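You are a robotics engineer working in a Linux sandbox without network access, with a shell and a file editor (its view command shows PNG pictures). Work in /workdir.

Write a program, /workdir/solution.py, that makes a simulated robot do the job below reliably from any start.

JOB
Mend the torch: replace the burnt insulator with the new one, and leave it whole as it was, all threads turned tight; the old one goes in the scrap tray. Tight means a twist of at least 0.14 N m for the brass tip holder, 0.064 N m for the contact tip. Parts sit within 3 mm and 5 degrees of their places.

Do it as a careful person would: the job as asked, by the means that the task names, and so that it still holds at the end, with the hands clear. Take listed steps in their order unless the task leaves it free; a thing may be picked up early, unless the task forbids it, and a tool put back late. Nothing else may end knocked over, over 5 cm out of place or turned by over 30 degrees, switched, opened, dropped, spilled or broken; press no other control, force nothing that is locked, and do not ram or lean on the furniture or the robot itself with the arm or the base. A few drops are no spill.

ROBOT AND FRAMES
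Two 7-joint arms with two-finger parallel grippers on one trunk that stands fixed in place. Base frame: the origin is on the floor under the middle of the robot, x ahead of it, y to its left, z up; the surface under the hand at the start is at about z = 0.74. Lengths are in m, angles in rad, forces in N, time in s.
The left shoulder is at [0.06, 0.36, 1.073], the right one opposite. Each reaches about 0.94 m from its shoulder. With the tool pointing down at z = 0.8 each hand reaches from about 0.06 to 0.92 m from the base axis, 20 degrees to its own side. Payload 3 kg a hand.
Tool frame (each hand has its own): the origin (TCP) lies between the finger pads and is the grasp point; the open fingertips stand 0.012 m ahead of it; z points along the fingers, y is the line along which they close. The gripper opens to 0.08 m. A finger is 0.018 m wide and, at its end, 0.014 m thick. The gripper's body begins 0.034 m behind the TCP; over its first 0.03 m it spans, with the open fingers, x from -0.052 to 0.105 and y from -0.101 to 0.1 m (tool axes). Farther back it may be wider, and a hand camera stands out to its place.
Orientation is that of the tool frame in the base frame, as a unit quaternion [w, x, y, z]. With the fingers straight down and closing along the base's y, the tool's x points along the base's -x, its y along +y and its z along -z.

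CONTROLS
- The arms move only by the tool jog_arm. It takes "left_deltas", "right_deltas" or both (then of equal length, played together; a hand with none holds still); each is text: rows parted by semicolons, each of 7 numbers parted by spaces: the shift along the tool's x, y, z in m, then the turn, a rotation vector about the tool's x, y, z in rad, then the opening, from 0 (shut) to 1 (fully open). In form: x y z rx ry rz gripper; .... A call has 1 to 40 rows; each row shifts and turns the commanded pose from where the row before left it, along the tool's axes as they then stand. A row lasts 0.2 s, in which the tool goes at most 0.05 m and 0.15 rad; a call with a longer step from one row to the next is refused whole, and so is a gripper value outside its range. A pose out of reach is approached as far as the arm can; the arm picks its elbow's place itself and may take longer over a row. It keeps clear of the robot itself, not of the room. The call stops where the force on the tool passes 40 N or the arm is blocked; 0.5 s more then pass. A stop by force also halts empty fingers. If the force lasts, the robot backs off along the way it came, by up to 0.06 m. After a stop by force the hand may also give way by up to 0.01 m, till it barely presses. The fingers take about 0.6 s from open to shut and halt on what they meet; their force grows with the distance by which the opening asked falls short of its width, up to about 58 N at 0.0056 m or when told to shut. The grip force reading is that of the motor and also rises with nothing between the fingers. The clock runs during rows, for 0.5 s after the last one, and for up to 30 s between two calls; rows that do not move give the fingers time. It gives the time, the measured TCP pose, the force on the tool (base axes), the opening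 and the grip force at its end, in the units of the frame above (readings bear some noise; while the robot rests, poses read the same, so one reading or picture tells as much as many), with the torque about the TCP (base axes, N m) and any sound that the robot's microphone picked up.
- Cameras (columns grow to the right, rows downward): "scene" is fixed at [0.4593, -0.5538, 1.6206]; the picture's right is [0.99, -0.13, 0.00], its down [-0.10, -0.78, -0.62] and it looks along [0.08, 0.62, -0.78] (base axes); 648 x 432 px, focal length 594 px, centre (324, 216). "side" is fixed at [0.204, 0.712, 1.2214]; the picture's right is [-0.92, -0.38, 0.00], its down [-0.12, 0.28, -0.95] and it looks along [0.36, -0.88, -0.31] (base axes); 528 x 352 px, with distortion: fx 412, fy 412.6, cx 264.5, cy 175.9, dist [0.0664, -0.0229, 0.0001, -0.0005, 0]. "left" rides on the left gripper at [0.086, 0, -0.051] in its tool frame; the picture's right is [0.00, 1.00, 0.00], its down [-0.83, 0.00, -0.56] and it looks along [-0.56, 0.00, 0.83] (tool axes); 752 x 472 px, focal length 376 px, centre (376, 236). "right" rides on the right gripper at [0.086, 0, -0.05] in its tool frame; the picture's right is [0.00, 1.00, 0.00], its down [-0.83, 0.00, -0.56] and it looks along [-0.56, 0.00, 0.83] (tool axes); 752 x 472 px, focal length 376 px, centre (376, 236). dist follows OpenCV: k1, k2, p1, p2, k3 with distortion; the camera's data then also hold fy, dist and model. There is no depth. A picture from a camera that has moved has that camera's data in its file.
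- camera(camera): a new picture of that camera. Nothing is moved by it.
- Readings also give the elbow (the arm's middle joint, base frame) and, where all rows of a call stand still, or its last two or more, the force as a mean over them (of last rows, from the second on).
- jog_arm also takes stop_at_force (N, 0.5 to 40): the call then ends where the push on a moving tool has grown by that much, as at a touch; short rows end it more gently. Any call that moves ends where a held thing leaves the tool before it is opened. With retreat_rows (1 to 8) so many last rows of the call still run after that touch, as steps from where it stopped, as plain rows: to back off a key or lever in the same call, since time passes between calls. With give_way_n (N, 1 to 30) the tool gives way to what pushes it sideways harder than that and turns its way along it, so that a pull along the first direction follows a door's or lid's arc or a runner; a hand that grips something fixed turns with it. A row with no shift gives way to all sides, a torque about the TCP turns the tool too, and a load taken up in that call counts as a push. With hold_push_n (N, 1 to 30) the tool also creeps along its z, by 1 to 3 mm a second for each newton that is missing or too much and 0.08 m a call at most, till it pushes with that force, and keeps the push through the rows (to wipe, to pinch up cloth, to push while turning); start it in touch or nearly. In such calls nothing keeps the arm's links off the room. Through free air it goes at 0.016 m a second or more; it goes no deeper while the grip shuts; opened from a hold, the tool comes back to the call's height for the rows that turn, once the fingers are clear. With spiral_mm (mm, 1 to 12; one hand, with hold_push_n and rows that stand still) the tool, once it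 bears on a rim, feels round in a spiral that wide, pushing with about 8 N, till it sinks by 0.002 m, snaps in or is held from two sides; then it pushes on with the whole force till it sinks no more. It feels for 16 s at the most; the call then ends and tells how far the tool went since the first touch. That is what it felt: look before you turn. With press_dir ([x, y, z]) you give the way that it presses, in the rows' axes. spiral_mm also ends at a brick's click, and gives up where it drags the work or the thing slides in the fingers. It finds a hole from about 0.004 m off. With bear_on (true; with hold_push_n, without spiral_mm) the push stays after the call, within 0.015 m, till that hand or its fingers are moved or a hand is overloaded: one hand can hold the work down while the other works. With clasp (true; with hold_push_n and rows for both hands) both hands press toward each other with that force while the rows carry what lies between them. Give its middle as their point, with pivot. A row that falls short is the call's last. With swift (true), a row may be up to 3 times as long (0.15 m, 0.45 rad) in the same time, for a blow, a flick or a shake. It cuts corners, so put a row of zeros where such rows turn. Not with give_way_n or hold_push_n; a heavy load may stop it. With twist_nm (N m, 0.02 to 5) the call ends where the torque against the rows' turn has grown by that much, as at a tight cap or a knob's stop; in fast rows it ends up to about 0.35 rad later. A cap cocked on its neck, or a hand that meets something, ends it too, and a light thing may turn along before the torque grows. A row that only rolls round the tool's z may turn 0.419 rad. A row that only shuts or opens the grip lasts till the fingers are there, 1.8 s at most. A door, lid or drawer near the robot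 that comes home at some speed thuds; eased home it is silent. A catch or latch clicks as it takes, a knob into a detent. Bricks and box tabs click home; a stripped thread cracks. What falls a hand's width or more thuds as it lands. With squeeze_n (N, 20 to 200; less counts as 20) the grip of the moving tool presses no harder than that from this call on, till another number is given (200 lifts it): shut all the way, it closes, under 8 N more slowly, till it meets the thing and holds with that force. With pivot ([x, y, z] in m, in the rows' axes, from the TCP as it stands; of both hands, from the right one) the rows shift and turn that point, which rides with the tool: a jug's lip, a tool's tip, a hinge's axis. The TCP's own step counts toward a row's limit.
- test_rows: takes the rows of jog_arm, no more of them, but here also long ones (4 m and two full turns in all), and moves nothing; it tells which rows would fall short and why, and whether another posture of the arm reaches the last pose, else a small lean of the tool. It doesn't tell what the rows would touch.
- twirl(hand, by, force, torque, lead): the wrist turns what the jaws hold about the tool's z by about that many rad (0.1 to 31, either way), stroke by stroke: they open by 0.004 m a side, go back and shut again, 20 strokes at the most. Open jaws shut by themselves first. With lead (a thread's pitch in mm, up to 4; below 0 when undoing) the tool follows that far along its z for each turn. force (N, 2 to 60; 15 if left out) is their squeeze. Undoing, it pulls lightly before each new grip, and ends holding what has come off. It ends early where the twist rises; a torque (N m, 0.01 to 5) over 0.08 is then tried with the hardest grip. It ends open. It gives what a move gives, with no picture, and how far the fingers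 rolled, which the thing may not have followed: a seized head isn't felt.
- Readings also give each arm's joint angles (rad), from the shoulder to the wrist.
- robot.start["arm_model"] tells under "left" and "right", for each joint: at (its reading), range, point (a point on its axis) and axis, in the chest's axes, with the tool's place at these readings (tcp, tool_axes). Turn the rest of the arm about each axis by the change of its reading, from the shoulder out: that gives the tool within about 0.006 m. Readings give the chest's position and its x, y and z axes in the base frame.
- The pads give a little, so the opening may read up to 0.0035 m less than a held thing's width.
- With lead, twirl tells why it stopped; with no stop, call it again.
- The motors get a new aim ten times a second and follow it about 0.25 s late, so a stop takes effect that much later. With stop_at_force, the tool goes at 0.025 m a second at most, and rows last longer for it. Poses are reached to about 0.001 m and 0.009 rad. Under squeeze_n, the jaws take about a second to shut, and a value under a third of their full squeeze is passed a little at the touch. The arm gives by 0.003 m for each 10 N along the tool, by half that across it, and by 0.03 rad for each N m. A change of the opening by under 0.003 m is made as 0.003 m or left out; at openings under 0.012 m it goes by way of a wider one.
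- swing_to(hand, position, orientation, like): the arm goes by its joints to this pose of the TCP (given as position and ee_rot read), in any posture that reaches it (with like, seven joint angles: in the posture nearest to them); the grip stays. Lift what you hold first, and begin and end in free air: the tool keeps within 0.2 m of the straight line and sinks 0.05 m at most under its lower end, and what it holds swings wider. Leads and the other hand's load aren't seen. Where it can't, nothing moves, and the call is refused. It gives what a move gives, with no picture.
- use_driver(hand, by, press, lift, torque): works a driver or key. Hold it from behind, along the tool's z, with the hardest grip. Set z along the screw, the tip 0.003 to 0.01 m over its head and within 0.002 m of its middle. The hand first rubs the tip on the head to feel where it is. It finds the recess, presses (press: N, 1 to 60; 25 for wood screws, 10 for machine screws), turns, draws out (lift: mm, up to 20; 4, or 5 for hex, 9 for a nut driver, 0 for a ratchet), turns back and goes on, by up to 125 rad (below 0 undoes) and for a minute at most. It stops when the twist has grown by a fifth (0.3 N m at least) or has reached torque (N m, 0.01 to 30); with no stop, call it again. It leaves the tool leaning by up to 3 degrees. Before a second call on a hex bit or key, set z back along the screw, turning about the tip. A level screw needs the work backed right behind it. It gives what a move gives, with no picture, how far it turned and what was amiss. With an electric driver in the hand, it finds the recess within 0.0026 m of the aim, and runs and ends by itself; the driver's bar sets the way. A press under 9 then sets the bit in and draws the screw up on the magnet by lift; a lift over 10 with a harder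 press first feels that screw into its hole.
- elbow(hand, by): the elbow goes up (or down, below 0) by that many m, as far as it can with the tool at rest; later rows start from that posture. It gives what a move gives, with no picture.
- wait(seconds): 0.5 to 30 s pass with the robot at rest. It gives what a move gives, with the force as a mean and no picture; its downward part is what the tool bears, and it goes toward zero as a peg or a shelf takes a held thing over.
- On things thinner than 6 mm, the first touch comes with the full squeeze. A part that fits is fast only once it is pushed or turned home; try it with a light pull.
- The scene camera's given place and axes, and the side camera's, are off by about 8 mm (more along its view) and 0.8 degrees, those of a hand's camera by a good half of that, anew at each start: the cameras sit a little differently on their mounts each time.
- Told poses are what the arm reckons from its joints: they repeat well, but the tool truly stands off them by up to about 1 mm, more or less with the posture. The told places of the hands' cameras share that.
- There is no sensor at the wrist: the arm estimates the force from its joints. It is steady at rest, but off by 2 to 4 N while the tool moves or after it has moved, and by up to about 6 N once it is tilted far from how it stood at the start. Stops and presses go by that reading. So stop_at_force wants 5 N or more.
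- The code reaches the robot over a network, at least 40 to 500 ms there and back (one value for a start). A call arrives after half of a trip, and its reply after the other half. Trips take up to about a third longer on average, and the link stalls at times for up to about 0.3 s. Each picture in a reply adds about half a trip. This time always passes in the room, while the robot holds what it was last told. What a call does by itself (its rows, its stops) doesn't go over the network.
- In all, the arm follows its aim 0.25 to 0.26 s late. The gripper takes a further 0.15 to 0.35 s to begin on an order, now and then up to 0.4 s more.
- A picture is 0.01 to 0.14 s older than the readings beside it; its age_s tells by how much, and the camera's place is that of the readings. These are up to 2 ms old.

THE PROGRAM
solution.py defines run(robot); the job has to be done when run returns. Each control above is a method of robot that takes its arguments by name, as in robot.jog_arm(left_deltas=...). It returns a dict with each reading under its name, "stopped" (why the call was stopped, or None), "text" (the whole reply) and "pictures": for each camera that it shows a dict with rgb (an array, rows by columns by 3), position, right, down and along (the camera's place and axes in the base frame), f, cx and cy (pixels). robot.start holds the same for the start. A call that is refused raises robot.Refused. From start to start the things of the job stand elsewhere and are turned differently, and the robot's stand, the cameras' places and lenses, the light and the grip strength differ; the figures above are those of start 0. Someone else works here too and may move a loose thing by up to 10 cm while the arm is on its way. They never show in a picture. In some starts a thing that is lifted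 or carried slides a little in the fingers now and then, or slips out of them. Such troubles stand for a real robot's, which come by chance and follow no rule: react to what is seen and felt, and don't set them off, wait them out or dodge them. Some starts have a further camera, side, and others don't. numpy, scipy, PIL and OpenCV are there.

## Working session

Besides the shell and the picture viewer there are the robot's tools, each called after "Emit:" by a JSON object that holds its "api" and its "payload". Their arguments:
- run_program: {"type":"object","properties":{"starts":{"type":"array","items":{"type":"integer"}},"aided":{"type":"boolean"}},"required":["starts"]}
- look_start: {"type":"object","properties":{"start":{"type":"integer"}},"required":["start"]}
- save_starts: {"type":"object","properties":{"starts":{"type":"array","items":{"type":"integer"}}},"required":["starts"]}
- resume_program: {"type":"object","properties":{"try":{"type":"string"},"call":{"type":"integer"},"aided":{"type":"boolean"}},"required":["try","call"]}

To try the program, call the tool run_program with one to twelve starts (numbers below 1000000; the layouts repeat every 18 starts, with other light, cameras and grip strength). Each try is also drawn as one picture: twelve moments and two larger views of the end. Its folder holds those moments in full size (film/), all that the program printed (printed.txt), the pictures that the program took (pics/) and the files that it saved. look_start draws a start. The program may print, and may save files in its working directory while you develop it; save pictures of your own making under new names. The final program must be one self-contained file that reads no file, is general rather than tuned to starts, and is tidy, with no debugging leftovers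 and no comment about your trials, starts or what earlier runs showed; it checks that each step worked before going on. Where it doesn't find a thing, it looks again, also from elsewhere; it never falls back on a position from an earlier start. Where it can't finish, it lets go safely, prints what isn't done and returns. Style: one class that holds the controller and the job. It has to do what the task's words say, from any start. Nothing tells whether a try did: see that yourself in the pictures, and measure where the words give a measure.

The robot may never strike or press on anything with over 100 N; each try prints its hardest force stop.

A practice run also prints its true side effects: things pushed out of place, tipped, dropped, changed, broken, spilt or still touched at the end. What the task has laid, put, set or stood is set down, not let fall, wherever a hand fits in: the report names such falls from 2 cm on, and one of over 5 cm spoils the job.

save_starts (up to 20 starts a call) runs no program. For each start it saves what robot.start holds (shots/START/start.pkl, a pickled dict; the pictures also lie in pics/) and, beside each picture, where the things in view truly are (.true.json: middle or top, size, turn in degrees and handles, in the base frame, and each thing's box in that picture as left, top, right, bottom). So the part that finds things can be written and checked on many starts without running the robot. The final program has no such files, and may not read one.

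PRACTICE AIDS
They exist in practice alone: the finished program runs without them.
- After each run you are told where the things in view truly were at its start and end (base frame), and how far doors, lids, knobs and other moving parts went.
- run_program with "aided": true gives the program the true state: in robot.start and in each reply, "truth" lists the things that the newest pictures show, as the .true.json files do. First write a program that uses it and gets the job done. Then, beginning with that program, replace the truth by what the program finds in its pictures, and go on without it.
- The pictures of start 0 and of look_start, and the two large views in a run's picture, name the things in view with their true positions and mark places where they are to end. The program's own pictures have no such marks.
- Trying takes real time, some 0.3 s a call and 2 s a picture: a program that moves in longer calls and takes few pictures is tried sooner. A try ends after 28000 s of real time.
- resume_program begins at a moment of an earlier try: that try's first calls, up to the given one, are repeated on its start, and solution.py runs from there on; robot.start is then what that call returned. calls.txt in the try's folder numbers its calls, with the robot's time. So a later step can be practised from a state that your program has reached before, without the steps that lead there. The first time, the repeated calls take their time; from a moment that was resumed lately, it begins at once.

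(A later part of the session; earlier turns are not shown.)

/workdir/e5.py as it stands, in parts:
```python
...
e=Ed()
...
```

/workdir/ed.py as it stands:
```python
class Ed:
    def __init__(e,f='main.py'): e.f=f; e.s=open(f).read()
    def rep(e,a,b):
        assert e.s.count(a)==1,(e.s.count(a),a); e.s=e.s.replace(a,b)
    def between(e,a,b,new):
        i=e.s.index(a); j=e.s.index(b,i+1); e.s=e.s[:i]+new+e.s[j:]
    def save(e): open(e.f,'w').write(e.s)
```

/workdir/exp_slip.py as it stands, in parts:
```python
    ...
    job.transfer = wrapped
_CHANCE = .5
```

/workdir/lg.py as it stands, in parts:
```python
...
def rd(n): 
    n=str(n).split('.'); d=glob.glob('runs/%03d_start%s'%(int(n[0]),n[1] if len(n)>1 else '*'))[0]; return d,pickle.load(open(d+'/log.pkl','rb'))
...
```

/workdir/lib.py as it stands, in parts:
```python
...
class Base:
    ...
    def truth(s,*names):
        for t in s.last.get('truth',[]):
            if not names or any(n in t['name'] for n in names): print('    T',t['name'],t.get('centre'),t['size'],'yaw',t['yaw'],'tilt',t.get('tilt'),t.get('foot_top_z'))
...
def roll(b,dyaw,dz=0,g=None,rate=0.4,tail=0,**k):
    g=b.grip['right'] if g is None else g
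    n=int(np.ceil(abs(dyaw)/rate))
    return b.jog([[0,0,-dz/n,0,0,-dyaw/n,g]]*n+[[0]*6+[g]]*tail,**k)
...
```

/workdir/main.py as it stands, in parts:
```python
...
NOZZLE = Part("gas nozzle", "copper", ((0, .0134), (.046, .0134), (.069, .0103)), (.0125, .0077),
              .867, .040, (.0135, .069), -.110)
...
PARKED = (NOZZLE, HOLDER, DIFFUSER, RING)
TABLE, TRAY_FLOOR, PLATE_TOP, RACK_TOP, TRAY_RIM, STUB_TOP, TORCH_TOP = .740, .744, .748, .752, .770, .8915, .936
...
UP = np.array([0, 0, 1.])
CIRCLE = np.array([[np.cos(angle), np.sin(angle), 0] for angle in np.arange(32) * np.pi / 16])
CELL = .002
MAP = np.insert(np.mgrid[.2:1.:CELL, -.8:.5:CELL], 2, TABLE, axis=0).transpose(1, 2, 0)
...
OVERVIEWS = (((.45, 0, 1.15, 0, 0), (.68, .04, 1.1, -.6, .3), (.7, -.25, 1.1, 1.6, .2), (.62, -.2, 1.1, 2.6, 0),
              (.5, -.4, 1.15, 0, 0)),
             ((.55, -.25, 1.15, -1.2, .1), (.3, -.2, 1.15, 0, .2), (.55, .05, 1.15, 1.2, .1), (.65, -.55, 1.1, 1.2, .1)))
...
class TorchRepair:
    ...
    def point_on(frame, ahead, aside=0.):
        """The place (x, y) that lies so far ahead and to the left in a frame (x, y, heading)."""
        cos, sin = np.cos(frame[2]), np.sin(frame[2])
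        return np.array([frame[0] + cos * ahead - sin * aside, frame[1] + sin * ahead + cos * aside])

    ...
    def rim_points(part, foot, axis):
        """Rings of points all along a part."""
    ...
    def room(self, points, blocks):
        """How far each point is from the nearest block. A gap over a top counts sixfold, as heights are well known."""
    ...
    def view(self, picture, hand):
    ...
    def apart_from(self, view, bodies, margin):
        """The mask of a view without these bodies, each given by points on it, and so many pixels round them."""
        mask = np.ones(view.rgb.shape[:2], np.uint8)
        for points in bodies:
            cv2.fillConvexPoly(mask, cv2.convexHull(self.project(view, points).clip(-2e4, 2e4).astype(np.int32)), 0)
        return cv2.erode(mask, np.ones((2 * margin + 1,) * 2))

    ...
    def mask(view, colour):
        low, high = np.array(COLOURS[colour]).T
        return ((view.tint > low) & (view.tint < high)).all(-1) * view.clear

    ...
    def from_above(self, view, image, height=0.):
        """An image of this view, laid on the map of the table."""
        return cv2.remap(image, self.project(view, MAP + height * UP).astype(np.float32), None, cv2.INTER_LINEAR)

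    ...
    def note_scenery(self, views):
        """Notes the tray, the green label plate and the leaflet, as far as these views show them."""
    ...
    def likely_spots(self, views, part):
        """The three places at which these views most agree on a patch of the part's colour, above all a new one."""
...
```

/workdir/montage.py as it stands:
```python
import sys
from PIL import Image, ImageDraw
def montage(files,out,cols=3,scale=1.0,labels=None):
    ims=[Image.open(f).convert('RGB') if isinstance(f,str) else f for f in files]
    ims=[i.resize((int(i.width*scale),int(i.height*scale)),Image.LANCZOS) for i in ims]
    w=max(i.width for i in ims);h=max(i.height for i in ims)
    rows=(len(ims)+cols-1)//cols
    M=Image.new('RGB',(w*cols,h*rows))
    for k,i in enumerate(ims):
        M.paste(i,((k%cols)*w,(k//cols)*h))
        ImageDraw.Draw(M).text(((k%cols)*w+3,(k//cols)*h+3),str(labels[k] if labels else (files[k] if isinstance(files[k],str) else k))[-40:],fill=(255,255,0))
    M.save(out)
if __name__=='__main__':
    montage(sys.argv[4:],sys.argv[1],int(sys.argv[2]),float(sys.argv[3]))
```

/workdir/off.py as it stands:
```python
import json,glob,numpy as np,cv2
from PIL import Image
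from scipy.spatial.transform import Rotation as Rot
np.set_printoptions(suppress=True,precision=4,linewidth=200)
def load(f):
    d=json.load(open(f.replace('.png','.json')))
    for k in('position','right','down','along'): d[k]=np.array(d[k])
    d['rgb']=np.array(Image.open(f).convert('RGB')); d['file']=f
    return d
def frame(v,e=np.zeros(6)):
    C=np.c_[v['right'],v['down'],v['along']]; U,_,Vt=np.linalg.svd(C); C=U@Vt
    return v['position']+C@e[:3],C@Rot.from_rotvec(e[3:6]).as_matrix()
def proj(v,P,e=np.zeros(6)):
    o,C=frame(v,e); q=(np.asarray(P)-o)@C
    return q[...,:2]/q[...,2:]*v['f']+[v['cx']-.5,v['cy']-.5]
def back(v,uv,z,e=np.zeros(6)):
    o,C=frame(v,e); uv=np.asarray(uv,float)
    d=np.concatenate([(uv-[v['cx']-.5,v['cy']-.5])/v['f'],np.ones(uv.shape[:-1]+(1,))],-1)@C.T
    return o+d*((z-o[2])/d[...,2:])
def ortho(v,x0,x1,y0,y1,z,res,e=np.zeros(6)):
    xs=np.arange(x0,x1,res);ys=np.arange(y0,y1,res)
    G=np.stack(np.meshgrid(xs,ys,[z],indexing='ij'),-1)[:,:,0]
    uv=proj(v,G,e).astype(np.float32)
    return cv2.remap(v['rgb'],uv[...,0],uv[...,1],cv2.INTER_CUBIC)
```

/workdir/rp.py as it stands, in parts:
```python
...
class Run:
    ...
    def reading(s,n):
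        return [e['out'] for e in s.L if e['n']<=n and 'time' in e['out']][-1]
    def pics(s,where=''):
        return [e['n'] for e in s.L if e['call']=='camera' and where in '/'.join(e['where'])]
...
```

View /workdir/runs/025_start48/film.png

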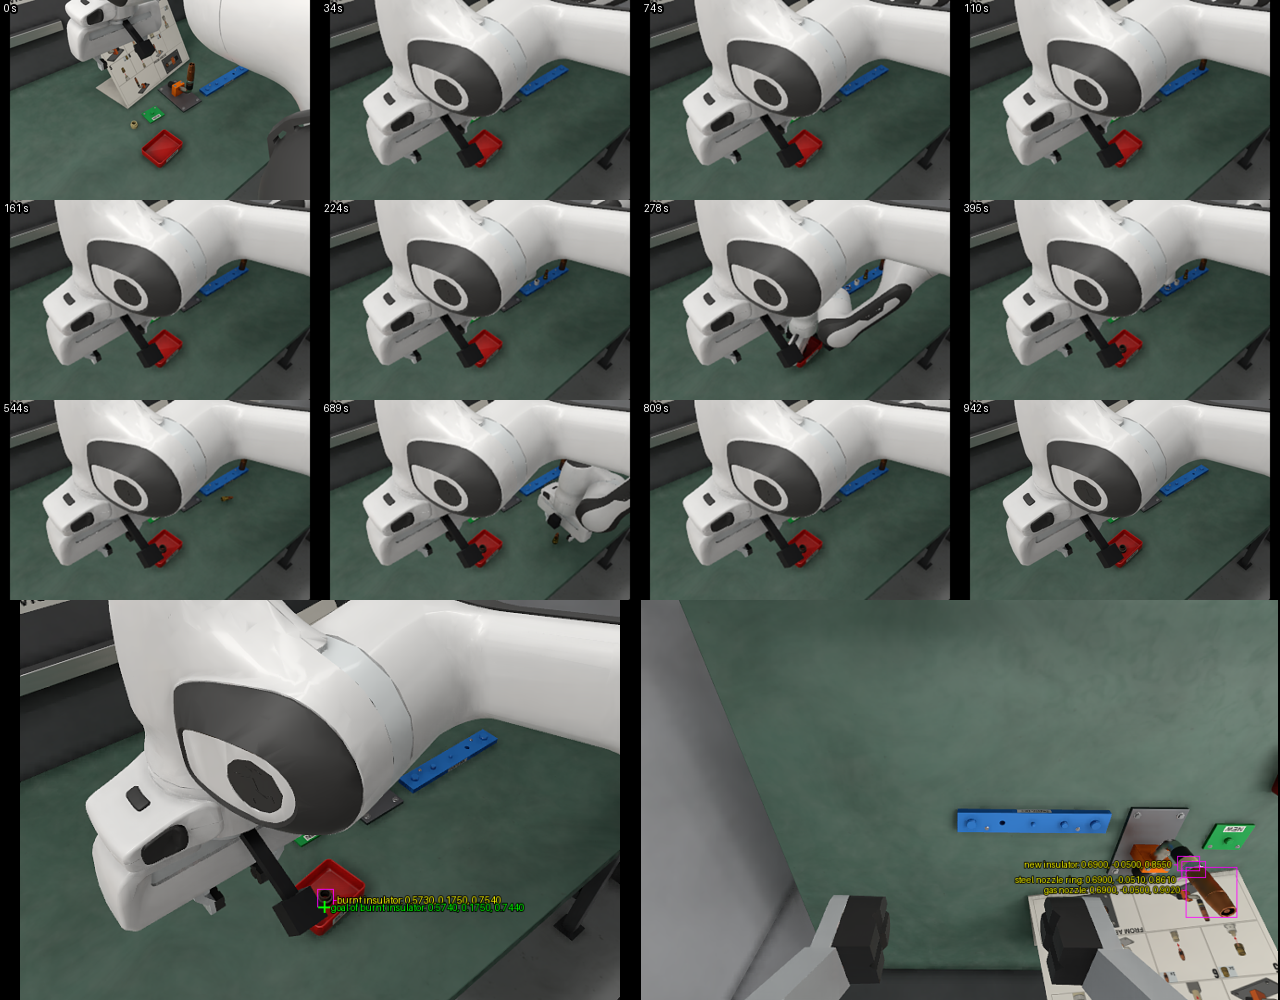

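```bash
cd /workdir && python3 lg.py 25.63 43 52 | cut -c1-130; python3 lg.py 25.63 76 96 | cut -c1-130; grep "match\|Mishap" runs/025_start63/notes.txt | head -4 | cut -c1-170; python3 - <<'E'
from rp import *
r=Run('25.63'); ks=[k for k in r.pics() if 55<k<150]; print(ks)
ims=[Image.open(r.files[r.pics().index(k)]).resize((376,236)) for k in ks if k in (ks[4],ks[5],ks[6],ks[7],ks[8],ks[9],ks[10],ks[-1],ks[-3])]
W=Image.new('RGB',(376*3,236*3))
for i,im in enumerate(ims): W.paste(im,(376*(i%3),236*(i//3)))
W.save('tmp/m63.png')
E
```

```text
43 jog_ take_off/hover/go                        t79 r p[ 691.1 -150.2  958.5] y1.42 F[-0.6 -0.3 -0.5] g14.3/0 
44 jog_ take_off/hover/go                        t80 r p[ 691.1 -150.2  958.5] y1.42 F[-0.6 -0.2 -0.5] g14.3/0 
45 swin _run_code/take_off/hover                 t82 r p[ 691.1 -150.2  958.5] y1.42 F[-0.7 -0.2 -0.4] g14.3/0 
46 jog_ take_off/hover/set_gap                   t83 r p[ 691.1 -150.2  958.5] y1.42 F[-0.6 -0.2 -0.5] g39.1/0 
47 jog_ take_off/take/lower/go                   t86 r p[ 691.3 -150.2  908.1] y1.42 F[0.  0.1 0.4] g39.1/0 
48 jog_ take_off/take/shut                       t88 r p[ 691.3 -150.3  907.8] y1.42 F[-0.1 -0.1  0.4] g26.4/50 
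49 jog_ _run_code/take_off/go                    t91 r p[ 691.1 -150.5  934.7] y1.42 F[-0.4  0.4 -0.8] g26.4/51  heard: pop
50 jog_ _run_code/take_off/go                    t93 r p[ 691.  -150.   994.4] y1.42 F[-0.4  1.  -1.2] g26.4/50 
51 jog_ park/set_down/carry/travel/go            t95 r p[ 690.9 -150.   997.4] y1.42 F[ 0.5  0.8 -0.6] g26.4/50 
52 jog_ park/set_down/carry/travel/go            t96 r p[ 616.  -224.   996.5] y1.42 F[ 0.1  0.5 -1.8] g26.4/50 
76 swin recover/pick_up/locate/leads/overviews/unwind t146 r p[ 619.5 -199.9 1100.1] y2.59 F[-0.4 -0.4  0.4] g79.7/0 
77 came recover/pick_up/locate/leads/overviews   
78 jog_ locate/leads/overviews/unwind/travel/go  t152 r p[ 499.4 -400.  1150.5] y-0.00 F[0.2 1.5 0.6] g79.7/0 
79 swin recover/pick_up/locate/leads/overviews/unwind t153 r p[ 499.5 -400.  1150.5] y0.00 F[0.4 0.7 0.2] g79.7/0 
80 came recover/pick_up/locate/leads/overviews   
81 jog_ recover/pick_up/locate/travel/go         t158 r p[ 564.3 -464.5  851. ] y-1.80 F[-0.2  0.3  0.1] g79.7/0 
82 came recover/pick_up/locate                   
83 jog_ recover/pick_up/locate/look/travel/go    t162 r p[ 560.  -468.1  850.9] y0.01 F[-0.5  0.8  0.2] g79.7/0 
84 came recover/pick_up/locate                   
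85 jog_ recover/pick_up/travel/go                t178 r p[ 566.8 -482.9  806.2] y1.96 F[-1.1  0.1  3.1] g79.7/0 
86 jog_ recover/pick_up/travel/go                t179 r p[ 567.9 -483.   797.3] y1.96 F[ 0.5 -0.4  1. ] g79.7/0 
87 jog_ recover/pick_up/set_gap                  t181 r p[ 567.6 -483.   796.8] y1.95 F[ 0.6 -0.5  1.2] g38.4/0 
88 jog_ recover/pick_up/take/lower/go            t184 r p[ 567.4 -483.   757.9] y1.95 F[-1.3  0.1  1.9] g38.4/0 
89 jog_ recover/pick_up/take/shut                t185 r p[ 567.5 -483.   758.1] y1.95 F[-1.3  0.1  1.8] g0.0/38 
90 jog_ recover/pick_up/take/set_gap             t187 r p[ 567.5 -483.   758.1] y1.95 F[-1.3  0.1  1.9] g39.1/0 
91 jog_ recover/pick_up/take/go                  t189 r p[ 566.9 -482.7  797. ] y1.96 F[0.1 0.4 1.3] g39.1/0 
92 jog_ recover/pick_up/locate/travel/go         t195 r p[ 572.2 -489.7  835.3] y-1.80 F[-0.3  0.1  0.6] g39.1/0 
93 jog_ recover/pick_up/locate/set_gap           t198 r p[ 572.4 -489.2  835.3] y-1.80 F[-0.3  0.2  0.7] g79.4/0 
94 came recover/pick_up/locate                   
95 jog_ recover/pick_up/locate/look/travel/go    t202 r p[ 567.6 -492.8  835.1] y0.00 F[ 0.  -0.4  0.7] g79.4/0 
96 came recover/pick_up/locate                   
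[84] match gas nozzle near [ 0.564  -0.468   0.7692] -> [ 0.5714 -0.4931  0.7534] [-0.3745  0.9272 -0.0027] up False cpu 4.1
[96] match gas nozzle near [ 0.5714 -0.4931  0.7534] -> None cpu 4.2
[118] match gas nozzle near [ 0.752  -0.132   0.7692] -> None cpu 3.1
[124] match gas nozzle near [ 0.78   -0.152   0.7692] -> None cpu 4.2
[68, 71, 74, 77, 80, 82, 84, 94, 96, 99, 102, 105, 108, 111, 114, 118, 122, 124, 128, 130, 134, 137, 140, 143, 145, 147]
```

View /workdir/tmp/m63.png

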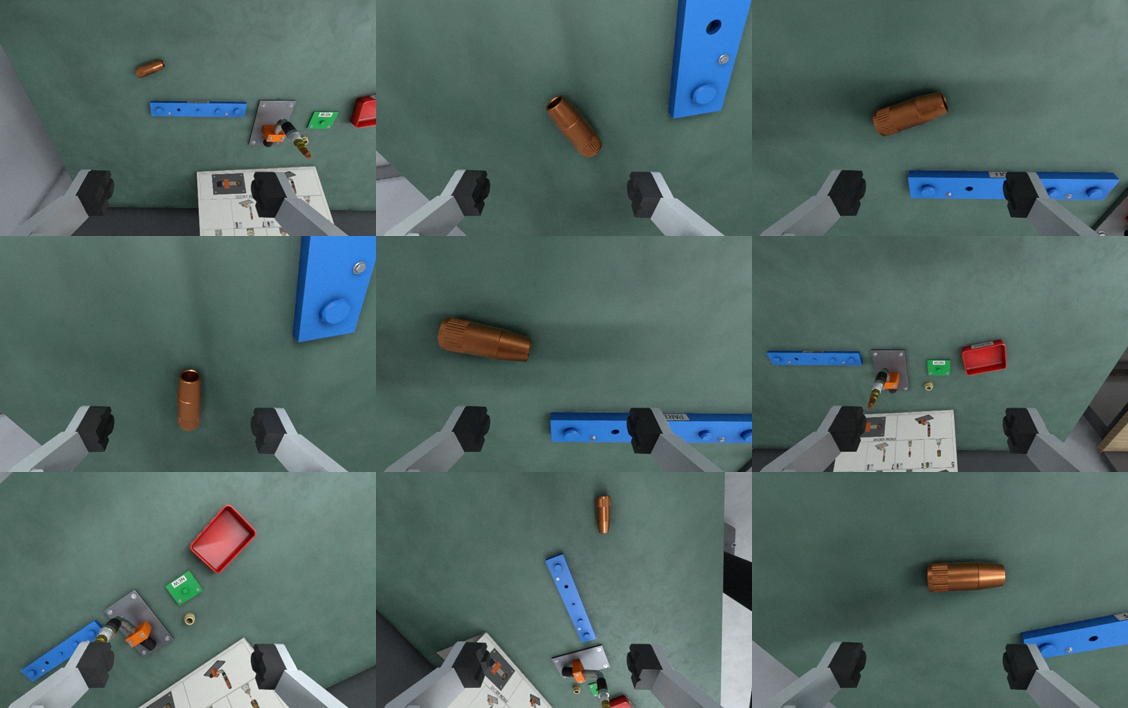

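```bash
cd /workdir && cat > t23.py <<'E'
import re,glob,sys,pickle,numpy as np,main,lg,cv2
from rp import *
from main import *
P={p.name:p for p in vars(main).values() if isinstance(p,main.Part)}
cases=[]
for d in sorted(glob.glob('runs/02[0125]_*')):
    n=d.split('/')[1]; run='%d.%s'%(int(n[:3]),n.split('start')[1])
    txt=open(d+'/notes.txt').read()
    ms=[(int(m.group(1)),P[m.group(2)],m.group(3)) for m in re.finditer(r'\[(\d+)\] match (.*?) near .*? -> (.*)',txt)]
    plans=[int(x) for x in re.findall(r'\[(\d+)\] plan_grasp',txt)]
    r=Run(run); j=r.job
    ks=[e['n'] for e in r.L if e['call']=='camera' and 'overviews' in e['where']]
    if len(ks)<=5: continue
    pose=lambda k:np.array(r.reading(k)['right_position'])
    groups=[]; i=0
    while i<len(ks):
        s=0 if np.linalg.norm(pose(ks[i])-OVERVIEWS[0][0][:3])<.02 else 1
        groups.append((s,ks[i:i+len(OVERVIEWS[s])])); i+=len(OVERVIEWS[s])
    first={}; seen=0
    for gi,(s,g) in enumerate(groups):
        vs=[r.view(k) for k in g]
        for v,p in zip(vs,OVERVIEWS[s]):
            t=j.from_above(v,v.tint*np.float32([1,1,.3]),.01); f=first.setdefault(p,t)
            v.changed=np.min([np.linalg.norm(t-np.roll(f,sh,(0,1)),axis=-1) for sh in product((-1,0,1),repeat=2)],axis=0)>.1
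        if s==0:
            bare=np.max([j.from_above(v,j.mask(v,'table')) for v in vs],axis=0); j.bare=CELL*cv2.distanceTransform(cv2.medianBlur(bare,3),cv2.DIST_L2,5)
        if gi==0: j.note_scenery(vs); continue
        nxt=[m for m in ms if m[0]>g[-1]]
        if not nxt: continue
        part=nxt[0][1]
        name={'diffuser':'gas diffuser'}.get(part.name,lg.N[part.name][0])
        tr=[v.truth[name]['centre'] for v in vs if name in v.truth]
        if not tr and int(n[:3])>21:
            ok=[m for m in nxt if m[0] in plans and m[1] is part]
            tr=[np.array(re.search(r'\[(.*?)\]',ok[0][2]).group(1).split(),float)] if ok else []
        if not tr or not .735<tr[0][2]<.8: continue
        seen+=1
        if seen>5: break
        j.places={}
        for p in PARKED:
            if p is not part: j.places[p]=SimpleNamespace(foot=np.r_[j.point_on(j.rack,p.peg),RACK_TOP],axis=UP)
        known=[j.rim_points(o,pl.foot,pl.axis) for o,pl in j.places.items()]+[np.vstack([[*j.axis,z]+.015*CIRCLE for z in (.83,TORCH_TOP)])]
        maps=[];vis=[]
        for v in vs:
            unk=v.clear*j.apart_from(v,known,2).astype(np.float32); col=j.from_above(v,unk*j.mask(v,part.colour),.01); u=j.from_above(v,unk,.01)
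            w=col*.04+v.changed*(col+.12*u); maps.append(cv2.GaussianBlur(w,(0,0),.008/CELL)-cv2.GaussianBlur(w,(0,0),.03/CELL)); vis.append(u)
        table=cv2.fillConvexPoly(np.zeros_like(j.bare),cv2.convexHull(cv2.findNonZero(j.bare//.02)),1); table*=j.room(MAP+.001*UP,j.scenery.get('leaflet',[]))>-.01
        cases.append((run,g[0],s,part.name,np.array(tr[0]),np.float16(maps),np.float16(vis),table>0,j.bare.astype(np.float16)))
pickle.dump(cases,open('tmp/t23.pkl','wb')); print(len(cases))
E
python3 t23.py && cat > t24.py <<'E'
import pickle,numpy as np,cv2
from main import MAP
C=pickle.load(open('tmp/t23.pkl','rb'))
def rank(ev,t):
    ev=ev.copy()
    for k in range(8):
        s=MAP[np.unravel_index(ev.argmax(),ev.shape)]
        if np.linalg.norm(s[:2]-t[:2])<.03: return k
        ev[np.linalg.norm(MAP-s,axis=-1)<.03]=0
    return 9
F={'now':lambda m,v:np.sqrt(m).mean(0),
   'vis+1':lambda m,v:np.sqrt(m).sum(0)/(v.sum(0)+1),
   'vis+2':lambda m,v:np.sqrt(m).sum(0)/(v.sum(0)+2),
   'vis+.5':lambda m,v:np.sqrt(m).sum(0)/(v.sum(0)+.5)}
R=[]
for run,k,s,name,t,m,v,table,bare in C:
    m=np.clip(m.astype(np.float32),0,None); v=np.array([cv2.GaussianBlur(x.astype(np.float32),(0,0),4) for x in v])
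    r=[rank(f(m,v)*table,t) for f in F.values()]; R.append(r)
    if max(r): print(run,k,s,name,t,r,'table',table[tuple(((t[:2]-[.2,-.8])/.002).astype(int).clip(0,[399,649]))])
print(list(F),len(R),(np.array(R)==0).sum(0),(np.array(R)<3).sum(0))
E
python3 t24.py
```

```text
61
20.3 534 0 gas nozzle [ 1.037 -0.267  0.754] [9, 9, 9, 9] table True
['now', 'vis+1', 'vis+2', 'vis+.5'] 61 [60 60 60 60] [60 60 60 60]
```

```bash
cd /workdir && cat > t25.py <<'E'
from rp import *
from main import *
import pickle
print([(c[0],c[1],c[2],c[4]) for c in pickle.load(open('tmp/t23.pkl','rb')) if c[0]=='25.63'])
r=Run('25.63'); j=r.job
ks=[e['n'] for e in r.L if e['call']=='camera' and 'overviews' in e['where']]; print(ks)
first={}
for s,g in ((0,ks[:5]),(0,ks[5:10]),(0,ks[10:15]),(1,ks[15:19])):
    vs=[r.view(k) for k in g]
    for v,p in zip(vs,OVERVIEWS[s]):
        t=j.from_above(v,v.tint*np.float32([1,1,.3]),.01); f=first.setdefault(p,t)
        v.changed=np.min([np.linalg.norm(t-np.roll(f,sh,(0,1)),axis=-1) for sh in product((-1,0,1),repeat=2)],axis=0)>.1
    if s==0:
        bare=np.max([j.from_above(v,j.mask(v,'table')) for v in vs],axis=0); j.bare=CELL*cv2.distanceTransform(cv2.medianBlur(bare,3),cv2.DIST_L2,5)
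    j.note_scenery(vs)
    print(g,np.array(j.scenery['leaflet'][0]),[x[:2].round(3).tolist() for x in j.likely_spots(vs,NOZZLE)])
E
python3 t25.py
```

```text
[('25.63', 68, 0, array([ 0.5714, -0.4931,  0.7534])), ('25.63', 99, 0, array([ 0.562 , -0.5543,  0.7535])), ('25.63', 134, 1, array([ 0.562 , -0.5543,  0.7535]))]
[7, 10, 13, 16, 19, 68, 71, 74, 77, 80, 99, 102, 105, 108, 111, 134, 137, 140, 143]
[7, 10, 13, 16, 19] [ 1.0979 -0.1402  0.0876  0.154   0.216   0.      0.7672] [[0.752, -0.132], [0.772, -0.158], [0.698, 0.082]]
[68, 71, 74, 77, 80] [ 1.0975 -0.1401  0.0846  0.154   0.216   0.      0.7672] [[0.564, -0.468], [0.576, -0.496], [0.686, 0.076]]
[99, 102, 105, 108, 111] [ 1.0983 -0.1398  0.0835  0.154   0.216   0.      0.7672] [[0.558, -0.574], [0.774, -0.152], [0.694, 0.076]]
[134, 137, 140, 143] [ 1.1004 -0.1418  0.0925  0.154   0.216   0.      0.7672] [[0.556, -0.58], [0.564, -0.548], [0.752, -0.128]]
```

```bash
cd /workdir && cp main.py old/main_v5.py && cat > e6.py <<'E'
from ed import Ed
e=Ed()
e.rep("self.first_maps = {}","self.first_views = {}")
e.rep('''            tints = self.from_above(view, view.tint * np.float32([1, 1, .3]), .01)
            first = self.first_maps.setdefault(pose, tints)
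''','''            tints, first = (self.from_above(each, each.tint * np.float32([1, 1, .3]), .01)
                            for each in (view, self.first_views.setdefault(pose, view)))
''')
e.save()
E
python3 e6.py && sed -i 's/^_CHANCE = .5/_CHANCE = .35/' exp_slip.py && cat main.py dev.py exp_slip.py > solution.py && python3 -c "import solution"
```

```text
(no output)
```

Emit:
{"api": "run_program", "payload": {"starts": [11,10,2,4,12,15,7,17], "aided": true}}

```text
start 11: the program ran to its end; ended at 1003 s after 494 calls; force stops 0; side effects: none; picture: runs/026_start11/film.png
truly, at the start (base frame, m): new insulator middle [0.811, 0.055, 0.75], turned -80.0 degrees; steel nozzle ring middle [0.74, -0.2, 0.861], turned -90.0 degrees; contact tip middle [0.74, -0.2, 0.917], turned -90.0 degrees; gas nozzle middle [0.74, -0.2, 0.902], turned -90.0 degrees; burnt insulator middle [0.74, -0.2, 0.855], turned -90.0 degrees; torch scrap top [0.648, 0.049, 0.744], turned -87.0 degrees
truly, at the end (base frame, m): new insulator middle [0.74, -0.2, 0.855], turned -51.0 degrees; steel nozzle ring middle [0.74, -0.2, 0.861], turned -74.0 degrees; contact tip middle [0.74, -0.2, 0.917], turned -24.0 degrees; gas nozzle middle [0.74, -0.2, 0.902], turned -93.0 degrees; burnt insulator middle [0.65, 0.048, 0.754], turned -149.0 degrees; torch scrap top [0.648, 0.049, 0.744], turned -87.0 degrees
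DROP 137 nozzle ring [ 0.648  -0.2404  0.7921]
  [138 t=281] set_down/carry/travel/go [] the held thing left the tool
Mishap: the nozzle ring slipped out of the fingers
DROP 197 burnt insulator [0.65   0.0495 0.8152]
  [198 t=398] scrap/carry/travel/go [] the held thing left the tool
Mishap: the burnt insulator slipped out of the fingers
DROP 338 tip holder [ 0.6643 -0.2723  0.8057]
  [339 t=676] put_on/carry/travel/go [] the held thing left the tool
Mishap: the tip holder slipped out of the fingers
The torch is mended and the burnt insulator is in the scrap tray.
calls 488 time 1002.7 cpu 51

start 10: the program ran to its end; ended at 130 s after 83 calls; force stops 0; side effects: torch nozzle is still touched; picture: runs/026_start10/film.png
truly, at the start (base frame, m): new insulator middle [0.75, -0.093, 0.755], turned -74.0 degrees; steel nozzle ring middle [0.64, -0.15, 0.861], turned -90.0 degrees; contact tip middle [0.64, -0.15, 0.917], turned -90.0 degrees; gas nozzle middle [0.64, -0.15, 0.902], turned -90.0 degrees; burnt insulator middle [0.64, -0.15, 0.855], turned -90.0 degrees; torch scrap top [0.554, 0.045, 0.744], turned 75.0 degrees; scrap tray middle [0.554, 0.045, 0.755], turned 75.0 degrees
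truly, at the end (base frame, m): new insulator middle [0.75, -0.093, 0.755], turned -74.0 degrees; steel nozzle ring middle [0.64, -0.15, 0.861], turned -90.0 degrees; gas diffuser middle [0.64, -0.15, 0.874], turned -90.0 degrees; brass tip holder middle [0.64, -0.15, 0.895], turned -90.0 degrees; contact tip middle [0.64, -0.15, 0.917], turned -90.0 degrees; gas nozzle middle [0.473, -0.106, 0.775], turned -97.0 degrees; burnt insulator middle [0.64, -0.15, 0.855], turned -90.0 degrees; torch scrap top [0.554, 0.045, 0.744], turned 75.0 degrees; scrap tray middle [0.554, 0.045, 0.755], turned 75.0 degrees
Mishap: something is in the way of the gas nozzle
Mishap: something is in the way of the gas nozzle
Mishap: something is in the way of the gas nozzle
Mishap: something is in the way of the gas nozzle
Mishap: something is in the way of the gas nozzle
Stopped: the gas nozzle could not be brought to its place. Not done: take the gas nozzle off, take the tip holder off, take the diffuser off, take the nozzle ring off, scrap the burnt insulator, fit the new insulator, put the nozzle ring back, put the diffuser back, put the tip holder back, put the gas nozzle back.
The hand could not be withdrawn: something is in the way of the gas nozzle.
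calls 83 time 130.4 cpu 12

start 2: the program ran to its end; ended at 676 s after 365 calls; force stops 0; side effects: none; picture: runs/026_start2/film.png
truly, at the start (base frame, m): new insulator middle [0.629, -0.068, 0.75], turned -157.0 degrees; steel nozzle ring middle [0.74, -0.15, 0.861], turned -90.0 degrees; contact tip middle [0.74, -0.15, 0.917], turned -90.0 degrees; gas nozzle middle [0.74, -0.15, 0.902], turned -90.0 degrees; burnt insulator middle [0.74, -0.15, 0.855], turned -90.0 degrees; torch scrap top [0.677, 0.144, 0.744], turned -112.0 degrees; scrap tray middle [0.677, 0.144, 0.755], turned -112.0 degrees
truly, at the end (base frame, m): new insulator middle [0.74, -0.15, 0.855], turned -164.0 degrees; steel nozzle ring middle [0.74, -0.15, 0.861], turned -91.0 degrees; contact tip middle [0.74, -0.15, 0.917], turned -27.0 degrees; gas nozzle middle [0.74, -0.15, 0.902], turned -91.0 degrees; burnt insulator middle [0.677, 0.145, 0.754], turned -22.0 degrees; torch scrap top [0.677, 0.145, 0.744], turned -113.0 degrees
DROP 49 gas nozzle [ 0.7402 -0.1498  0.9868]
  [50 t=82] run/run/take_off/go [] the held thing left the tool
Mishap: the gas nozzle slipped out of the fingers
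The torch is mended and the burnt insulator is in the scrap tray.
calls 363 time 675.6 cpu 23

start 4: the program ran to its end; ended at 875 s after 447 calls; force stops 0; side effects: none; picture: runs/026_start4/film.png
truly, at the start (base frame, m): new insulator middle [0.694, -0.171, 0.758], turned -163.0 degrees; steel nozzle ring middle [0.59, -0.2, 0.861], turned -90.0 degrees; contact tip middle [0.59, -0.2, 0.917], turned -90.0 degrees; gas nozzle middle [0.59, -0.2, 0.902], turned -90.0 degrees; burnt insulator middle [0.59, -0.2, 0.855], turned -90.0 degrees; torch scrap top [0.524, 0.083, 0.744], turned -100.0 degrees
truly, at the end (base frame, m): new insulator middle [0.591, -0.2, 0.855], turned -160.0 degrees; steel nozzle ring middle [0.59, -0.199, 0.861], turned -91.0 degrees; contact tip middle [0.59, -0.2, 0.917], turned 85.0 degrees; gas nozzle middle [0.59, -0.2, 0.902], turned -90.0 degrees; burnt insulator middle [0.524, 0.085, 0.754], turned -21.0 degrees; torch scrap top [0.524, 0.083, 0.744], turned -100.0 degrees
DROP 92 tip holder [ 0.5677 -0.3735  0.8034]
  [93 t=171] set_down/carry/travel/go [] the held thing left the tool
Mishap: the tip holder slipped out of the fingers
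DROP 271 nozzle ring [ 0.5903 -0.1994  0.9096]
Mishap: the nozzle ring slipped out of the fingers
The torch is mended and the burnt insulator is in the scrap tray.
calls 443 time 874.8 cpu 46

start 12: the program ran to its end; ended at 998 s after 480 calls; force stops 0; side effects: none; picture: runs/026_start12/film.png
truly, at the start (base frame, m): new insulator middle [0.723, 0.19, 0.75], turned 145.0 degrees; steel nozzle ring middle [0.69, -0.05, 0.861], turned -90.0 degrees; contact tip middle [0.69, -0.05, 0.917], turned -90.0 degrees; gas nozzle middle [0.69, -0.05, 0.902], turned -90.0 degrees; burnt insulator middle [0.69, -0.05, 0.855], turned -90.0 degrees; torch scrap top [0.574, 0.175, 0.744], turned -81.0 degrees; scrap tray middle [0.574, 0.175, 0.755], turned -81.0 degrees
truly, at the end (base frame, m): new insulator middle [0.69, -0.05, 0.855], turned 124.0 degrees; steel nozzle ring middle [0.69, -0.05, 0.861], turned -77.0 degrees; gas diffuser middle [0.69, -0.05, 0.874], turned -92.0 degrees; brass tip holder middle [0.69, -0.05, 0.895], turned 39.0 degrees; contact tip middle [0.69, -0.05, 0.917], turned 39.0 degrees; gas nozzle middle [0.69, -0.05, 0.902], turned -89.0 degrees; burnt insulator middle [0.573, 0.177, 0.754], turned -144.0 degrees; torch scrap top [0.574, 0.175, 0.744], turned -81.0 degrees
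DROP 107 tip holder [ 0.616  -0.1277  0.8216]
  [108 t=218] set_down/carry/travel/go [] the held thing left the tool
Mishap: the tip holder slipped out of the fingers
DROP 181 nozzle ring [ 0.7755 -0.1599  0.8383]
  [182 t=369] set_down/carry/travel/go [] the held thing left the tool
Mishap: the nozzle ring slipped out of the fingers
DROP 356 tip holder [ 0.6895 -0.2698  0.7845]
  [357 t=726] run/run/fetch/go [] the held thing left the tool
The torch is mended and the burnt insulator is in the scrap tray.
calls 474 time 997.7 cpu 59

start 15: the program ran to its end; ended at 1682 s after 841 calls; force stops 0; side effects: none; picture: runs/026_start15/film.png
truly, at the start (base frame, m): new insulator middle [0.545, 0.022, 0.75], turned -72.0 degrees; steel nozzle ring middle [0.59, -0.15, 0.861], turned -90.0 degrees; contact tip middle [0.59, -0.15, 0.917], turned -90.0 degrees; gas nozzle middle [0.59, -0.15, 0.902], turned -90.0 degrees; burnt insulator middle [0.59, -0.15, 0.855], turned -90.0 degrees; torch scrap top [0.531, 0.128, 0.744], turned -79.0 degrees; scrap tray middle [0.531, 0.128, 0.755], turned -79.0 degrees
truly, at the end (base frame, m): new insulator middle [0.59, -0.149, 0.855], turned -66.0 degrees; steel nozzle ring middle [0.59, -0.149, 0.861], turned -90.0 degrees; gas diffuser middle [0.59, -0.149, 0.874], turned -67.0 degrees; contact tip middle [0.59, -0.15, 0.917], turned 108.0 degrees; gas nozzle middle [0.59, -0.15, 0.902], turned 40.0 degrees; burnt insulator middle [0.53, 0.131, 0.754], turned -139.0 degrees; torch scrap top [0.531, 0.128, 0.744], turned -79.0 degrees
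DROP 52 gas nozzle [ 0.52   -0.2237  0.894 ]
  [53 t=91] set_down/carry/travel/go [] the held thing left the tool
Mishap: the gas nozzle slipped out of the fingers
DROP 215 new insulator [ 0.5363 -0.0479  0.9035]
  [216 t=404] put_on/carry/travel/go [] the held thing left the tool
Mishap: the new insulator slipped out of the fingers
DROP 304 diffuser [ 0.5039 -0.2078  0.8832]
  [305 t=569] put_on/carry/travel/go [] the held thing left the tool
Mishap: the diffuser slipped out of the fingers
DROP 367 tip holder [ 0.5035 -0.2712  0.9359]
  [368 t=690] put_on/carry/travel/go [] the held thing left the tool
Mishap: the tip holder slipped out of the fingers
  [408 t=771] set_down/carry/travel/go ['heard: thud'] stopped in row 21 (right hand): the held thing left the tool
Mishap: the tip holder slipped out of the fingers
  [466 t=893] put_on/carry/travel/go ['heard: thud'] stopped in row 6 (right hand): the held thing left the tool
Mishap: the tip holder slipped out of the fingers
Mishap: the gas nozzle is not where it was left
Mishap: the gas nozzle was not found
  [749 t=1507] set_down/carry/travel/go [] stopped in row 12 (right hand): the held thing left the tool
Mishap: the gas nozzle slipped out of the fingers
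The torch is mended and the burnt insulator is in the scrap tray.
calls 833 time 1681.7 cpu 167

start 7: the program ran to its end; ended at 710 s after 391 calls; force stops 0; side effects: none; picture: runs/026_start7/film.png
truly, at the start (base frame, m): new insulator middle [0.708, 0.0, 0.75], turned -71.0 degrees; steel nozzle ring middle [0.59, -0.15, 0.861], turned -90.0 degrees; contact tip middle [0.59, -0.15, 0.917], turned -90.0 degrees; gas nozzle middle [0.59, -0.15, 0.902], turned -90.0 degrees; burnt insulator middle [0.59, -0.15, 0.855], turned -90.0 degrees; torch scrap top [0.473, -0.043, 0.744], turned 155.0 degrees
truly, at the end (base frame, m): new insulator middle [0.59, -0.15, 0.855], turned 13.0 degrees; steel nozzle ring middle [0.59, -0.15, 0.861], turned -91.0 degrees; contact tip middle [0.59, -0.15, 0.917], turned -27.0 degrees; gas nozzle middle [0.59, -0.15, 0.901], turned -89.0 degrees; burnt insulator middle [0.471, -0.045, 0.754], turned -134.0 degrees; torch scrap top [0.473, -0.043, 0.744], turned 155.0 degrees
DROP 142 burnt insulator [ 0.5471 -0.1787  0.9357]
  [143 t=242] scrap/carry/travel/go [] the held thing left the tool
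Mishap: the burnt insulator slipped out of the fingers
The torch is mended and the burnt insulator is in the scrap tray.
calls 389 time 709.5 cpu 30

start 17: the program ran to its end; ended at 1128 s after 514 calls; force stops 0; side effects: none; picture: runs/026_start17/film.png
truly, at the start (base frame, m): new insulator middle [0.601, 0.115, 0.75], turned 161.0 degrees; steel nozzle ring middle [0.69, -0.05, 0.861], turned -90.0 degrees; contact tip middle [0.69, -0.05, 0.917], turned -90.0 degrees; gas nozzle middle [0.69, -0.05, 0.902], turned -90.0 degrees; burnt insulator middle [0.69, -0.05, 0.855], turned -90.0 degrees; torch scrap top [0.743, 0.221, 0.744], turned 76.0 degrees
truly, at the end (base frame, m): new insulator middle [0.69, -0.049, 0.855], turned 163.0 degrees; steel nozzle ring middle [0.69, -0.05, 0.861], turned -20.0 degrees; gas nozzle middle [0.69, -0.05, 0.902], turned -50.0 degrees; burnt insulator middle [0.745, 0.222, 0.754], turned -42.0 degrees; torch scrap top [0.743, 0.221, 0.744], turned 76.0 degrees
DROP 127 nozzle ring [ 0.6158 -0.1282  0.7921]
  [128 t=257] set_down/carry/travel/go [] the held thing left the tool
Mishap: the nozzle ring slipped out of the fingers
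DROP 402 gas nozzle [ 0.5995 -0.112   0.896 ]
  [403 t=872] put_on/carry/travel/go [] the held thing left the tool
Mishap: the gas nozzle slipped out of the fingers
The torch is mended and the burnt insulator is in the scrap tray.
calls 510 time 1128.0 cpu 71
```

```bash
cd /workdir && python3 lg.py 26.10 47 68 | cut -c1-200; grep -v "touch; \|touch$" runs/026_start15/notes.txt | cut -c1-170 | sed -n '/^\[5[4-9][0-9]\]/,$p' | head -40
```

```text
47 jog_ take_off/take/lower/go                   t76 r p[ 639.3 -150.9  906.8] y1.45 F[-2.3  0.2  1.1] g39.3/0 
48 jog_ take_off/take/shut                       t78 r p[ 639.3 -150.9  907. ] y1.45 F[-2.7 -0.1  1.3] g26.5/45 
49 jog_ _run_code/take_off/go                    t80 r p[ 639.2 -150.8  932.7] y1.45 F[-1.4 -0.7  0.1] g26.5/45 |gas n [ 640 -150  927] y-90 t0 d[-1.1 -0.7  0.1]  heard: pop
50 jog_ _run_code/take_off/go                    t82 r p[ 638.9 -150.9  994.3] y1.45 F[-0.6 -1.3 -1.4] g26.5/45 |gas n [ 639 -150  989] y-90 t0 d[-1.1  0.  -0.3] 
51 jog_ park/set_down/carry/travel/go            t84 r p[ 639.1 -150.7  997.3] y1.45 F[-1.1 -1.  -0.7] g26.5/45 |gas n [ 639 -150  992] y-90 t0 d[-0.9  0.2 -0.3] 
52 jog_ park/set_down/carry/travel/go            t85 r p[ 552.1 -207.8  997.3] y1.45 F[ 1.5 -1.3  0.6] g26.5/45 |gas n [ 553 -207  992] y-90 t0 d[-1.1 -0.8 -0.3] 
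53 jog_ park/set_down/carry/travel/go            t87 r p[ 552.4 -207.6  816.8] y1.45 F[-1.7 -1.7 -1. ] g26.5/44 |gas n [ 553 -207  811] y-90 t0 d[-0.9 -0.5  0.2] 
54 jog_ park/set_down/carry/travel/go            t90 r p[ 638.5 -480.9  818. ] y0.60 F[-1.8  0.2  4. ] g25.4/46 |gas n [ 643 -477  794] y-137 t5 d[-6.1  0.8 18.4] 
55 jog_ park/set_down/slip_on/lower/go           t92 r p[ 638.5 -481.5  818.1] y0.60 F[-1.5 -0.6  1.6] g25.4/46 |gas n [ 643 -478  794] y-137 t5 d[-5.9  0.5 18.5] STOP
56 jog_ park/set_down/slip_on                    t95 r p[ 637.7 -483.4  811.6] y0.60 F[-0.4 -1.8  0.7] g25.2/45 |gas n [ 642 -480  787] y-137 t4 d[-5.6  0.4 19. ] STOP
57 jog_ park/set_down/slip_on/lower/go           t96 r p[ 637.7 -483.4  811.6] y0.60 F[-0.3 -1.8  1.1] g25.2/45 |gas n [ 642 -480  787] y-137 t4 d[-5.6  0.5 19. ] STOP
58 jog_ _run_code/back_off/go                    t98 r p[ 638.  -483.7  840.5] y0.60 F[-0.1 -1.1  0.4] g25.2/46 |gas n [ 642 -480  817] y-137 t4 d[-5.5  0.8 17.9] 
59 jog_ back_off/set_aside/set_down/carry/travel/go t102 r p[ 472.5 -112.4  823.8] y1.30 F[-0.7 -0.9 -0.3] g25.2/45 |gas n [ 474 -107  800] y-97 t4 d[-5.8  0.  18.2] 
60 swin back_off/set_aside/set_down/carry/travel t102 r p[ 472.4 -112.   825.6] y1.30 F[ 0.3 -2.2 -2.2] g25.2/45 |gas n [ 473 -107  801] y-97 t4 d[-5.1  0.8 19. ] 
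61 jog_ back_off/set_aside/set_down/carry/travel/go t103 r p[ 471.5 -112.1  805.1] y1.30 F[-1.5 -0.8  0.8] g25.2/45 |gas n [ 473 -107  781] y-97 t4 d[-5.4  0.  18.5] 
62 jog_ back_off/set_aside/set_down/lower/go     t105 r p[ 472.3 -111.8  799.4] y1.30 F[0.8 0.3 1.1] g25.2/45 |gas n [ 473 -106  775] y-97 t4 d[-5.9  1.  18.8] STOP
63 jog_ back_off/set_aside/set_down/lower/go     t106 r p[ 472.2 -111.9  799.4] y1.30 F[ 0.6 -0.3  1.7] g25.2/45 |gas n [ 473 -107  775] y-97 t4 d[-5.1  0.6 18.8] STOP
64 jog_ _run_code/back_off/go                    t108 r p[ 471.9 -112.5  829.1] y1.30 F[-0.8 -1.1 -0.4] g25.2/45 |gas n [ 473 -107  805] y-97 t4 d[-5.8  0.5 18.5] 
65 jog_ back_off/set_aside/set_down/carry/travel/go t109 r p[ 471.7 -111.3  805.5] y1.31 F[-5.2  1.2 -0.5] g25.2/45 |gas n [ 473 -106  781] y-97 t5 d[-5.8  0.1 18.9] 
66 swin back_off/set_aside/set_down/carry/travel t110 r p[ 471.9 -111.8  804.7] y1.30 F[-2.9 -1.  -1.3] g25.2/45 |gas n [ 473 -106  781] y-97 t5 d[-6.2  0.5 18.1] 
67 jog_ back_off/set_aside/set_down/lower/go     t111 r p[ 471.8 -111.5  799.6] y1.30 F[-0.8 -0.1  1.8] g25.2/45 |gas n [ 473 -106  775] y-97 t5 d[-5.9  0.3 19. ] STOP
68 jog_ back_off/set_aside/set_down/lower/go     t112 r p[ 471.7 -111.6  799.6] y1.30 F[-0.6 -0.2  1.8] g25.2/45 |gas n [ 472 -106  775] y-97 t5 d[-5.8  1.2 19. ] STOP
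[578] feel tip holder () -0.2 cpu 0.1
[594] match gas nozzle near [ 0.5901 -0.4799  0.7865] -> None cpu 2.7
[614] match gas nozzle near [0.548  0.02   0.7692] -> None cpu 4.4
[620] match gas nozzle near [ 0.644  -0.158   0.7692] -> None cpu 3.9
[624] match gas nozzle near [ 0.674  -0.152   0.7692] -> None cpu 3.9
[644] match gas nozzle near [ 0.652  -0.168   0.7692] -> None cpu 3.4
[652] match gas nozzle near [ 0.67   -0.142   0.7692] -> None cpu 3.9
[656] match gas nozzle near [ 0.682  -0.17    0.7692] -> None cpu 3.8
[666] feel gas nozzle () -6.9 cpu 0.0
[687] match gas nozzle near [0.548  0.02   0.7692] -> None cpu 3.9
[695] match gas nozzle near [ 0.652  -0.17    0.7692] -> None cpu 3.9
[703] match gas nozzle near [ 0.664  -0.142   0.7692] -> None cpu 4.1
[723] match gas nozzle near [ 0.662  -0.168   0.7692] -> None cpu 3.6
[731] adjust (array([-0.0019, -0.0036, -0.0039, -0.0003,  0.0016, -0.0011,  0.5898, -0.3699,  1.5708,  0.5897, -0.1501,  0.5904, -0.1497, -0.0013]), array([271.,  30., 22
[736] match gas nozzle near [ 0.672  -0.136   0.7692] -> None cpu 3.0
[742] match gas nozzle near [ 0.376  -0.684   0.7692] -> [ 0.3961 -0.7094  0.7536] [ 0.6833 -0.7299 -0.0158] up False cpu 4.0
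[742] plan_grasp right [ 0.4034 -0.7173  0.7586 -0.8184  0.75  ] gap 0.039 w 0.027 slack 0.004 plain 0 merit 0.0002 cpu 5.6
  [749 t=1507] set_down/carry/travel/go [] stopped in row 12 (right hand): the held thing left the tool
[760] feel gas nozzle () -6.7 cpu 0.0
[780] match gas nozzle near [ 0.458  -0.428   0.7692] -> [ 0.4357 -0.4341  0.7536] [0.9883 0.1525 0.0071] up False cpu 3.3
[780] plan_grasp right [ 0.4463 -0.4324  0.7588  0.1531  0.75  ] gap 0.039 w 0.027 slack 0.004 plain 0 merit 0.0006 cpu 5.6
[796] match gas nozzle near [ 0.4565 -0.064   0.7753] -> [ 0.4555 -0.0658  0.7745] [0. 0. 1.] up True cpu 4.0
[796] plan_grasp right [ 0.4555 -0.0658  0.78    1.5     0.    ] gap 0.039 w 0.027 slack 0.004 plain 1 merit 0.0072 cpu 1.7
  [809 t=1643] run/put_on/lower/go ['heard: snap'] 
[818] feel gas nozzle () 0.3 cpu 0.0
calls 833 time 1681.7 cpu 167
calls axis [ 0.5897 -0.1501] torch [ 0.5904 -0.1497 -0.0013] rack [ 0.5898 -0.3699  1.5708] mount {'left': array([-0.0019, -0.0036, -0.0039, -0.0003,  0.0016, -0.0011]), 
```

```bash
cd /workdir && python3 - <<'E'
import lg,numpy as np
d,L=lg.rd('26.15'); last=None
for e in L:
    if not 100<e['n']<600: continue
    for t in e['out'].get('truth',[]):
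        if t['name']=='gas nozzle':
            c=np.array(t['centre'])
            if last is None or np.linalg.norm(c-last)>.003: print(e['n'],'/'.join(e['where'][-6:-1]),c,t['tilt']); last=c
E
grep "match tip\|plan_grasp" runs/026_start15/notes.txt | sed -n '/^\[[34][0-9][0-9]\]/p' | cut -c1-150
```

```text
101 run/run/take_off/hover/go [ 0.6 -0.5  0.8] 103
102 run/take_off/hover/travel/go [ 0.4 -0.7  0.8] 90
103 run/run/take_off/hover/go [ 0.4 -0.7  0.8] 90
[336] plan_grasp right [ 0.5095 -0.2062  0.756   1.      0.    ] gap 0.033 w 0.021 slack 0.004 plain 1 merit 0.0067 cpu 1.5
[401] match tip holder near [ 0.538  -0.27    0.7648] -> [ 0.5501 -0.268   0.7547] [0.9762 0.0496 0.2113] up False cpu 3.2
[401] plan_grasp right [ 0.5267 -0.2692  0.7566  0.0508  0.    ] gap 0.031 w 0.019 slack 0.004 plain 0 merit -0.0053 cpu 4.5
[441] match tip holder near [ 0.496  -0.104   0.7648] -> [ 0.4903 -0.0981  0.7486] [-0.8698  0.4884 -0.0695] up False cpu 3.2
[441] plan_grasp right [ 0.4737 -0.0888  0.7558  2.63    0.75  ] gap 0.024 w 0.012 slack 0.004 plain 0 merit -0.0032 cpu 4.2
[459] match tip holder near [0.3922 0.0003 0.7666] -> [ 0.395  -0.003   0.7655] [0. 0. 1.] up True cpu 3.6
[459] plan_grasp right [ 0.395  -0.003   0.7615  1.6     0.    ] gap 0.031 w 0.019 slack 0.004 plain 1 merit 0.0072 cpu 1.7
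```

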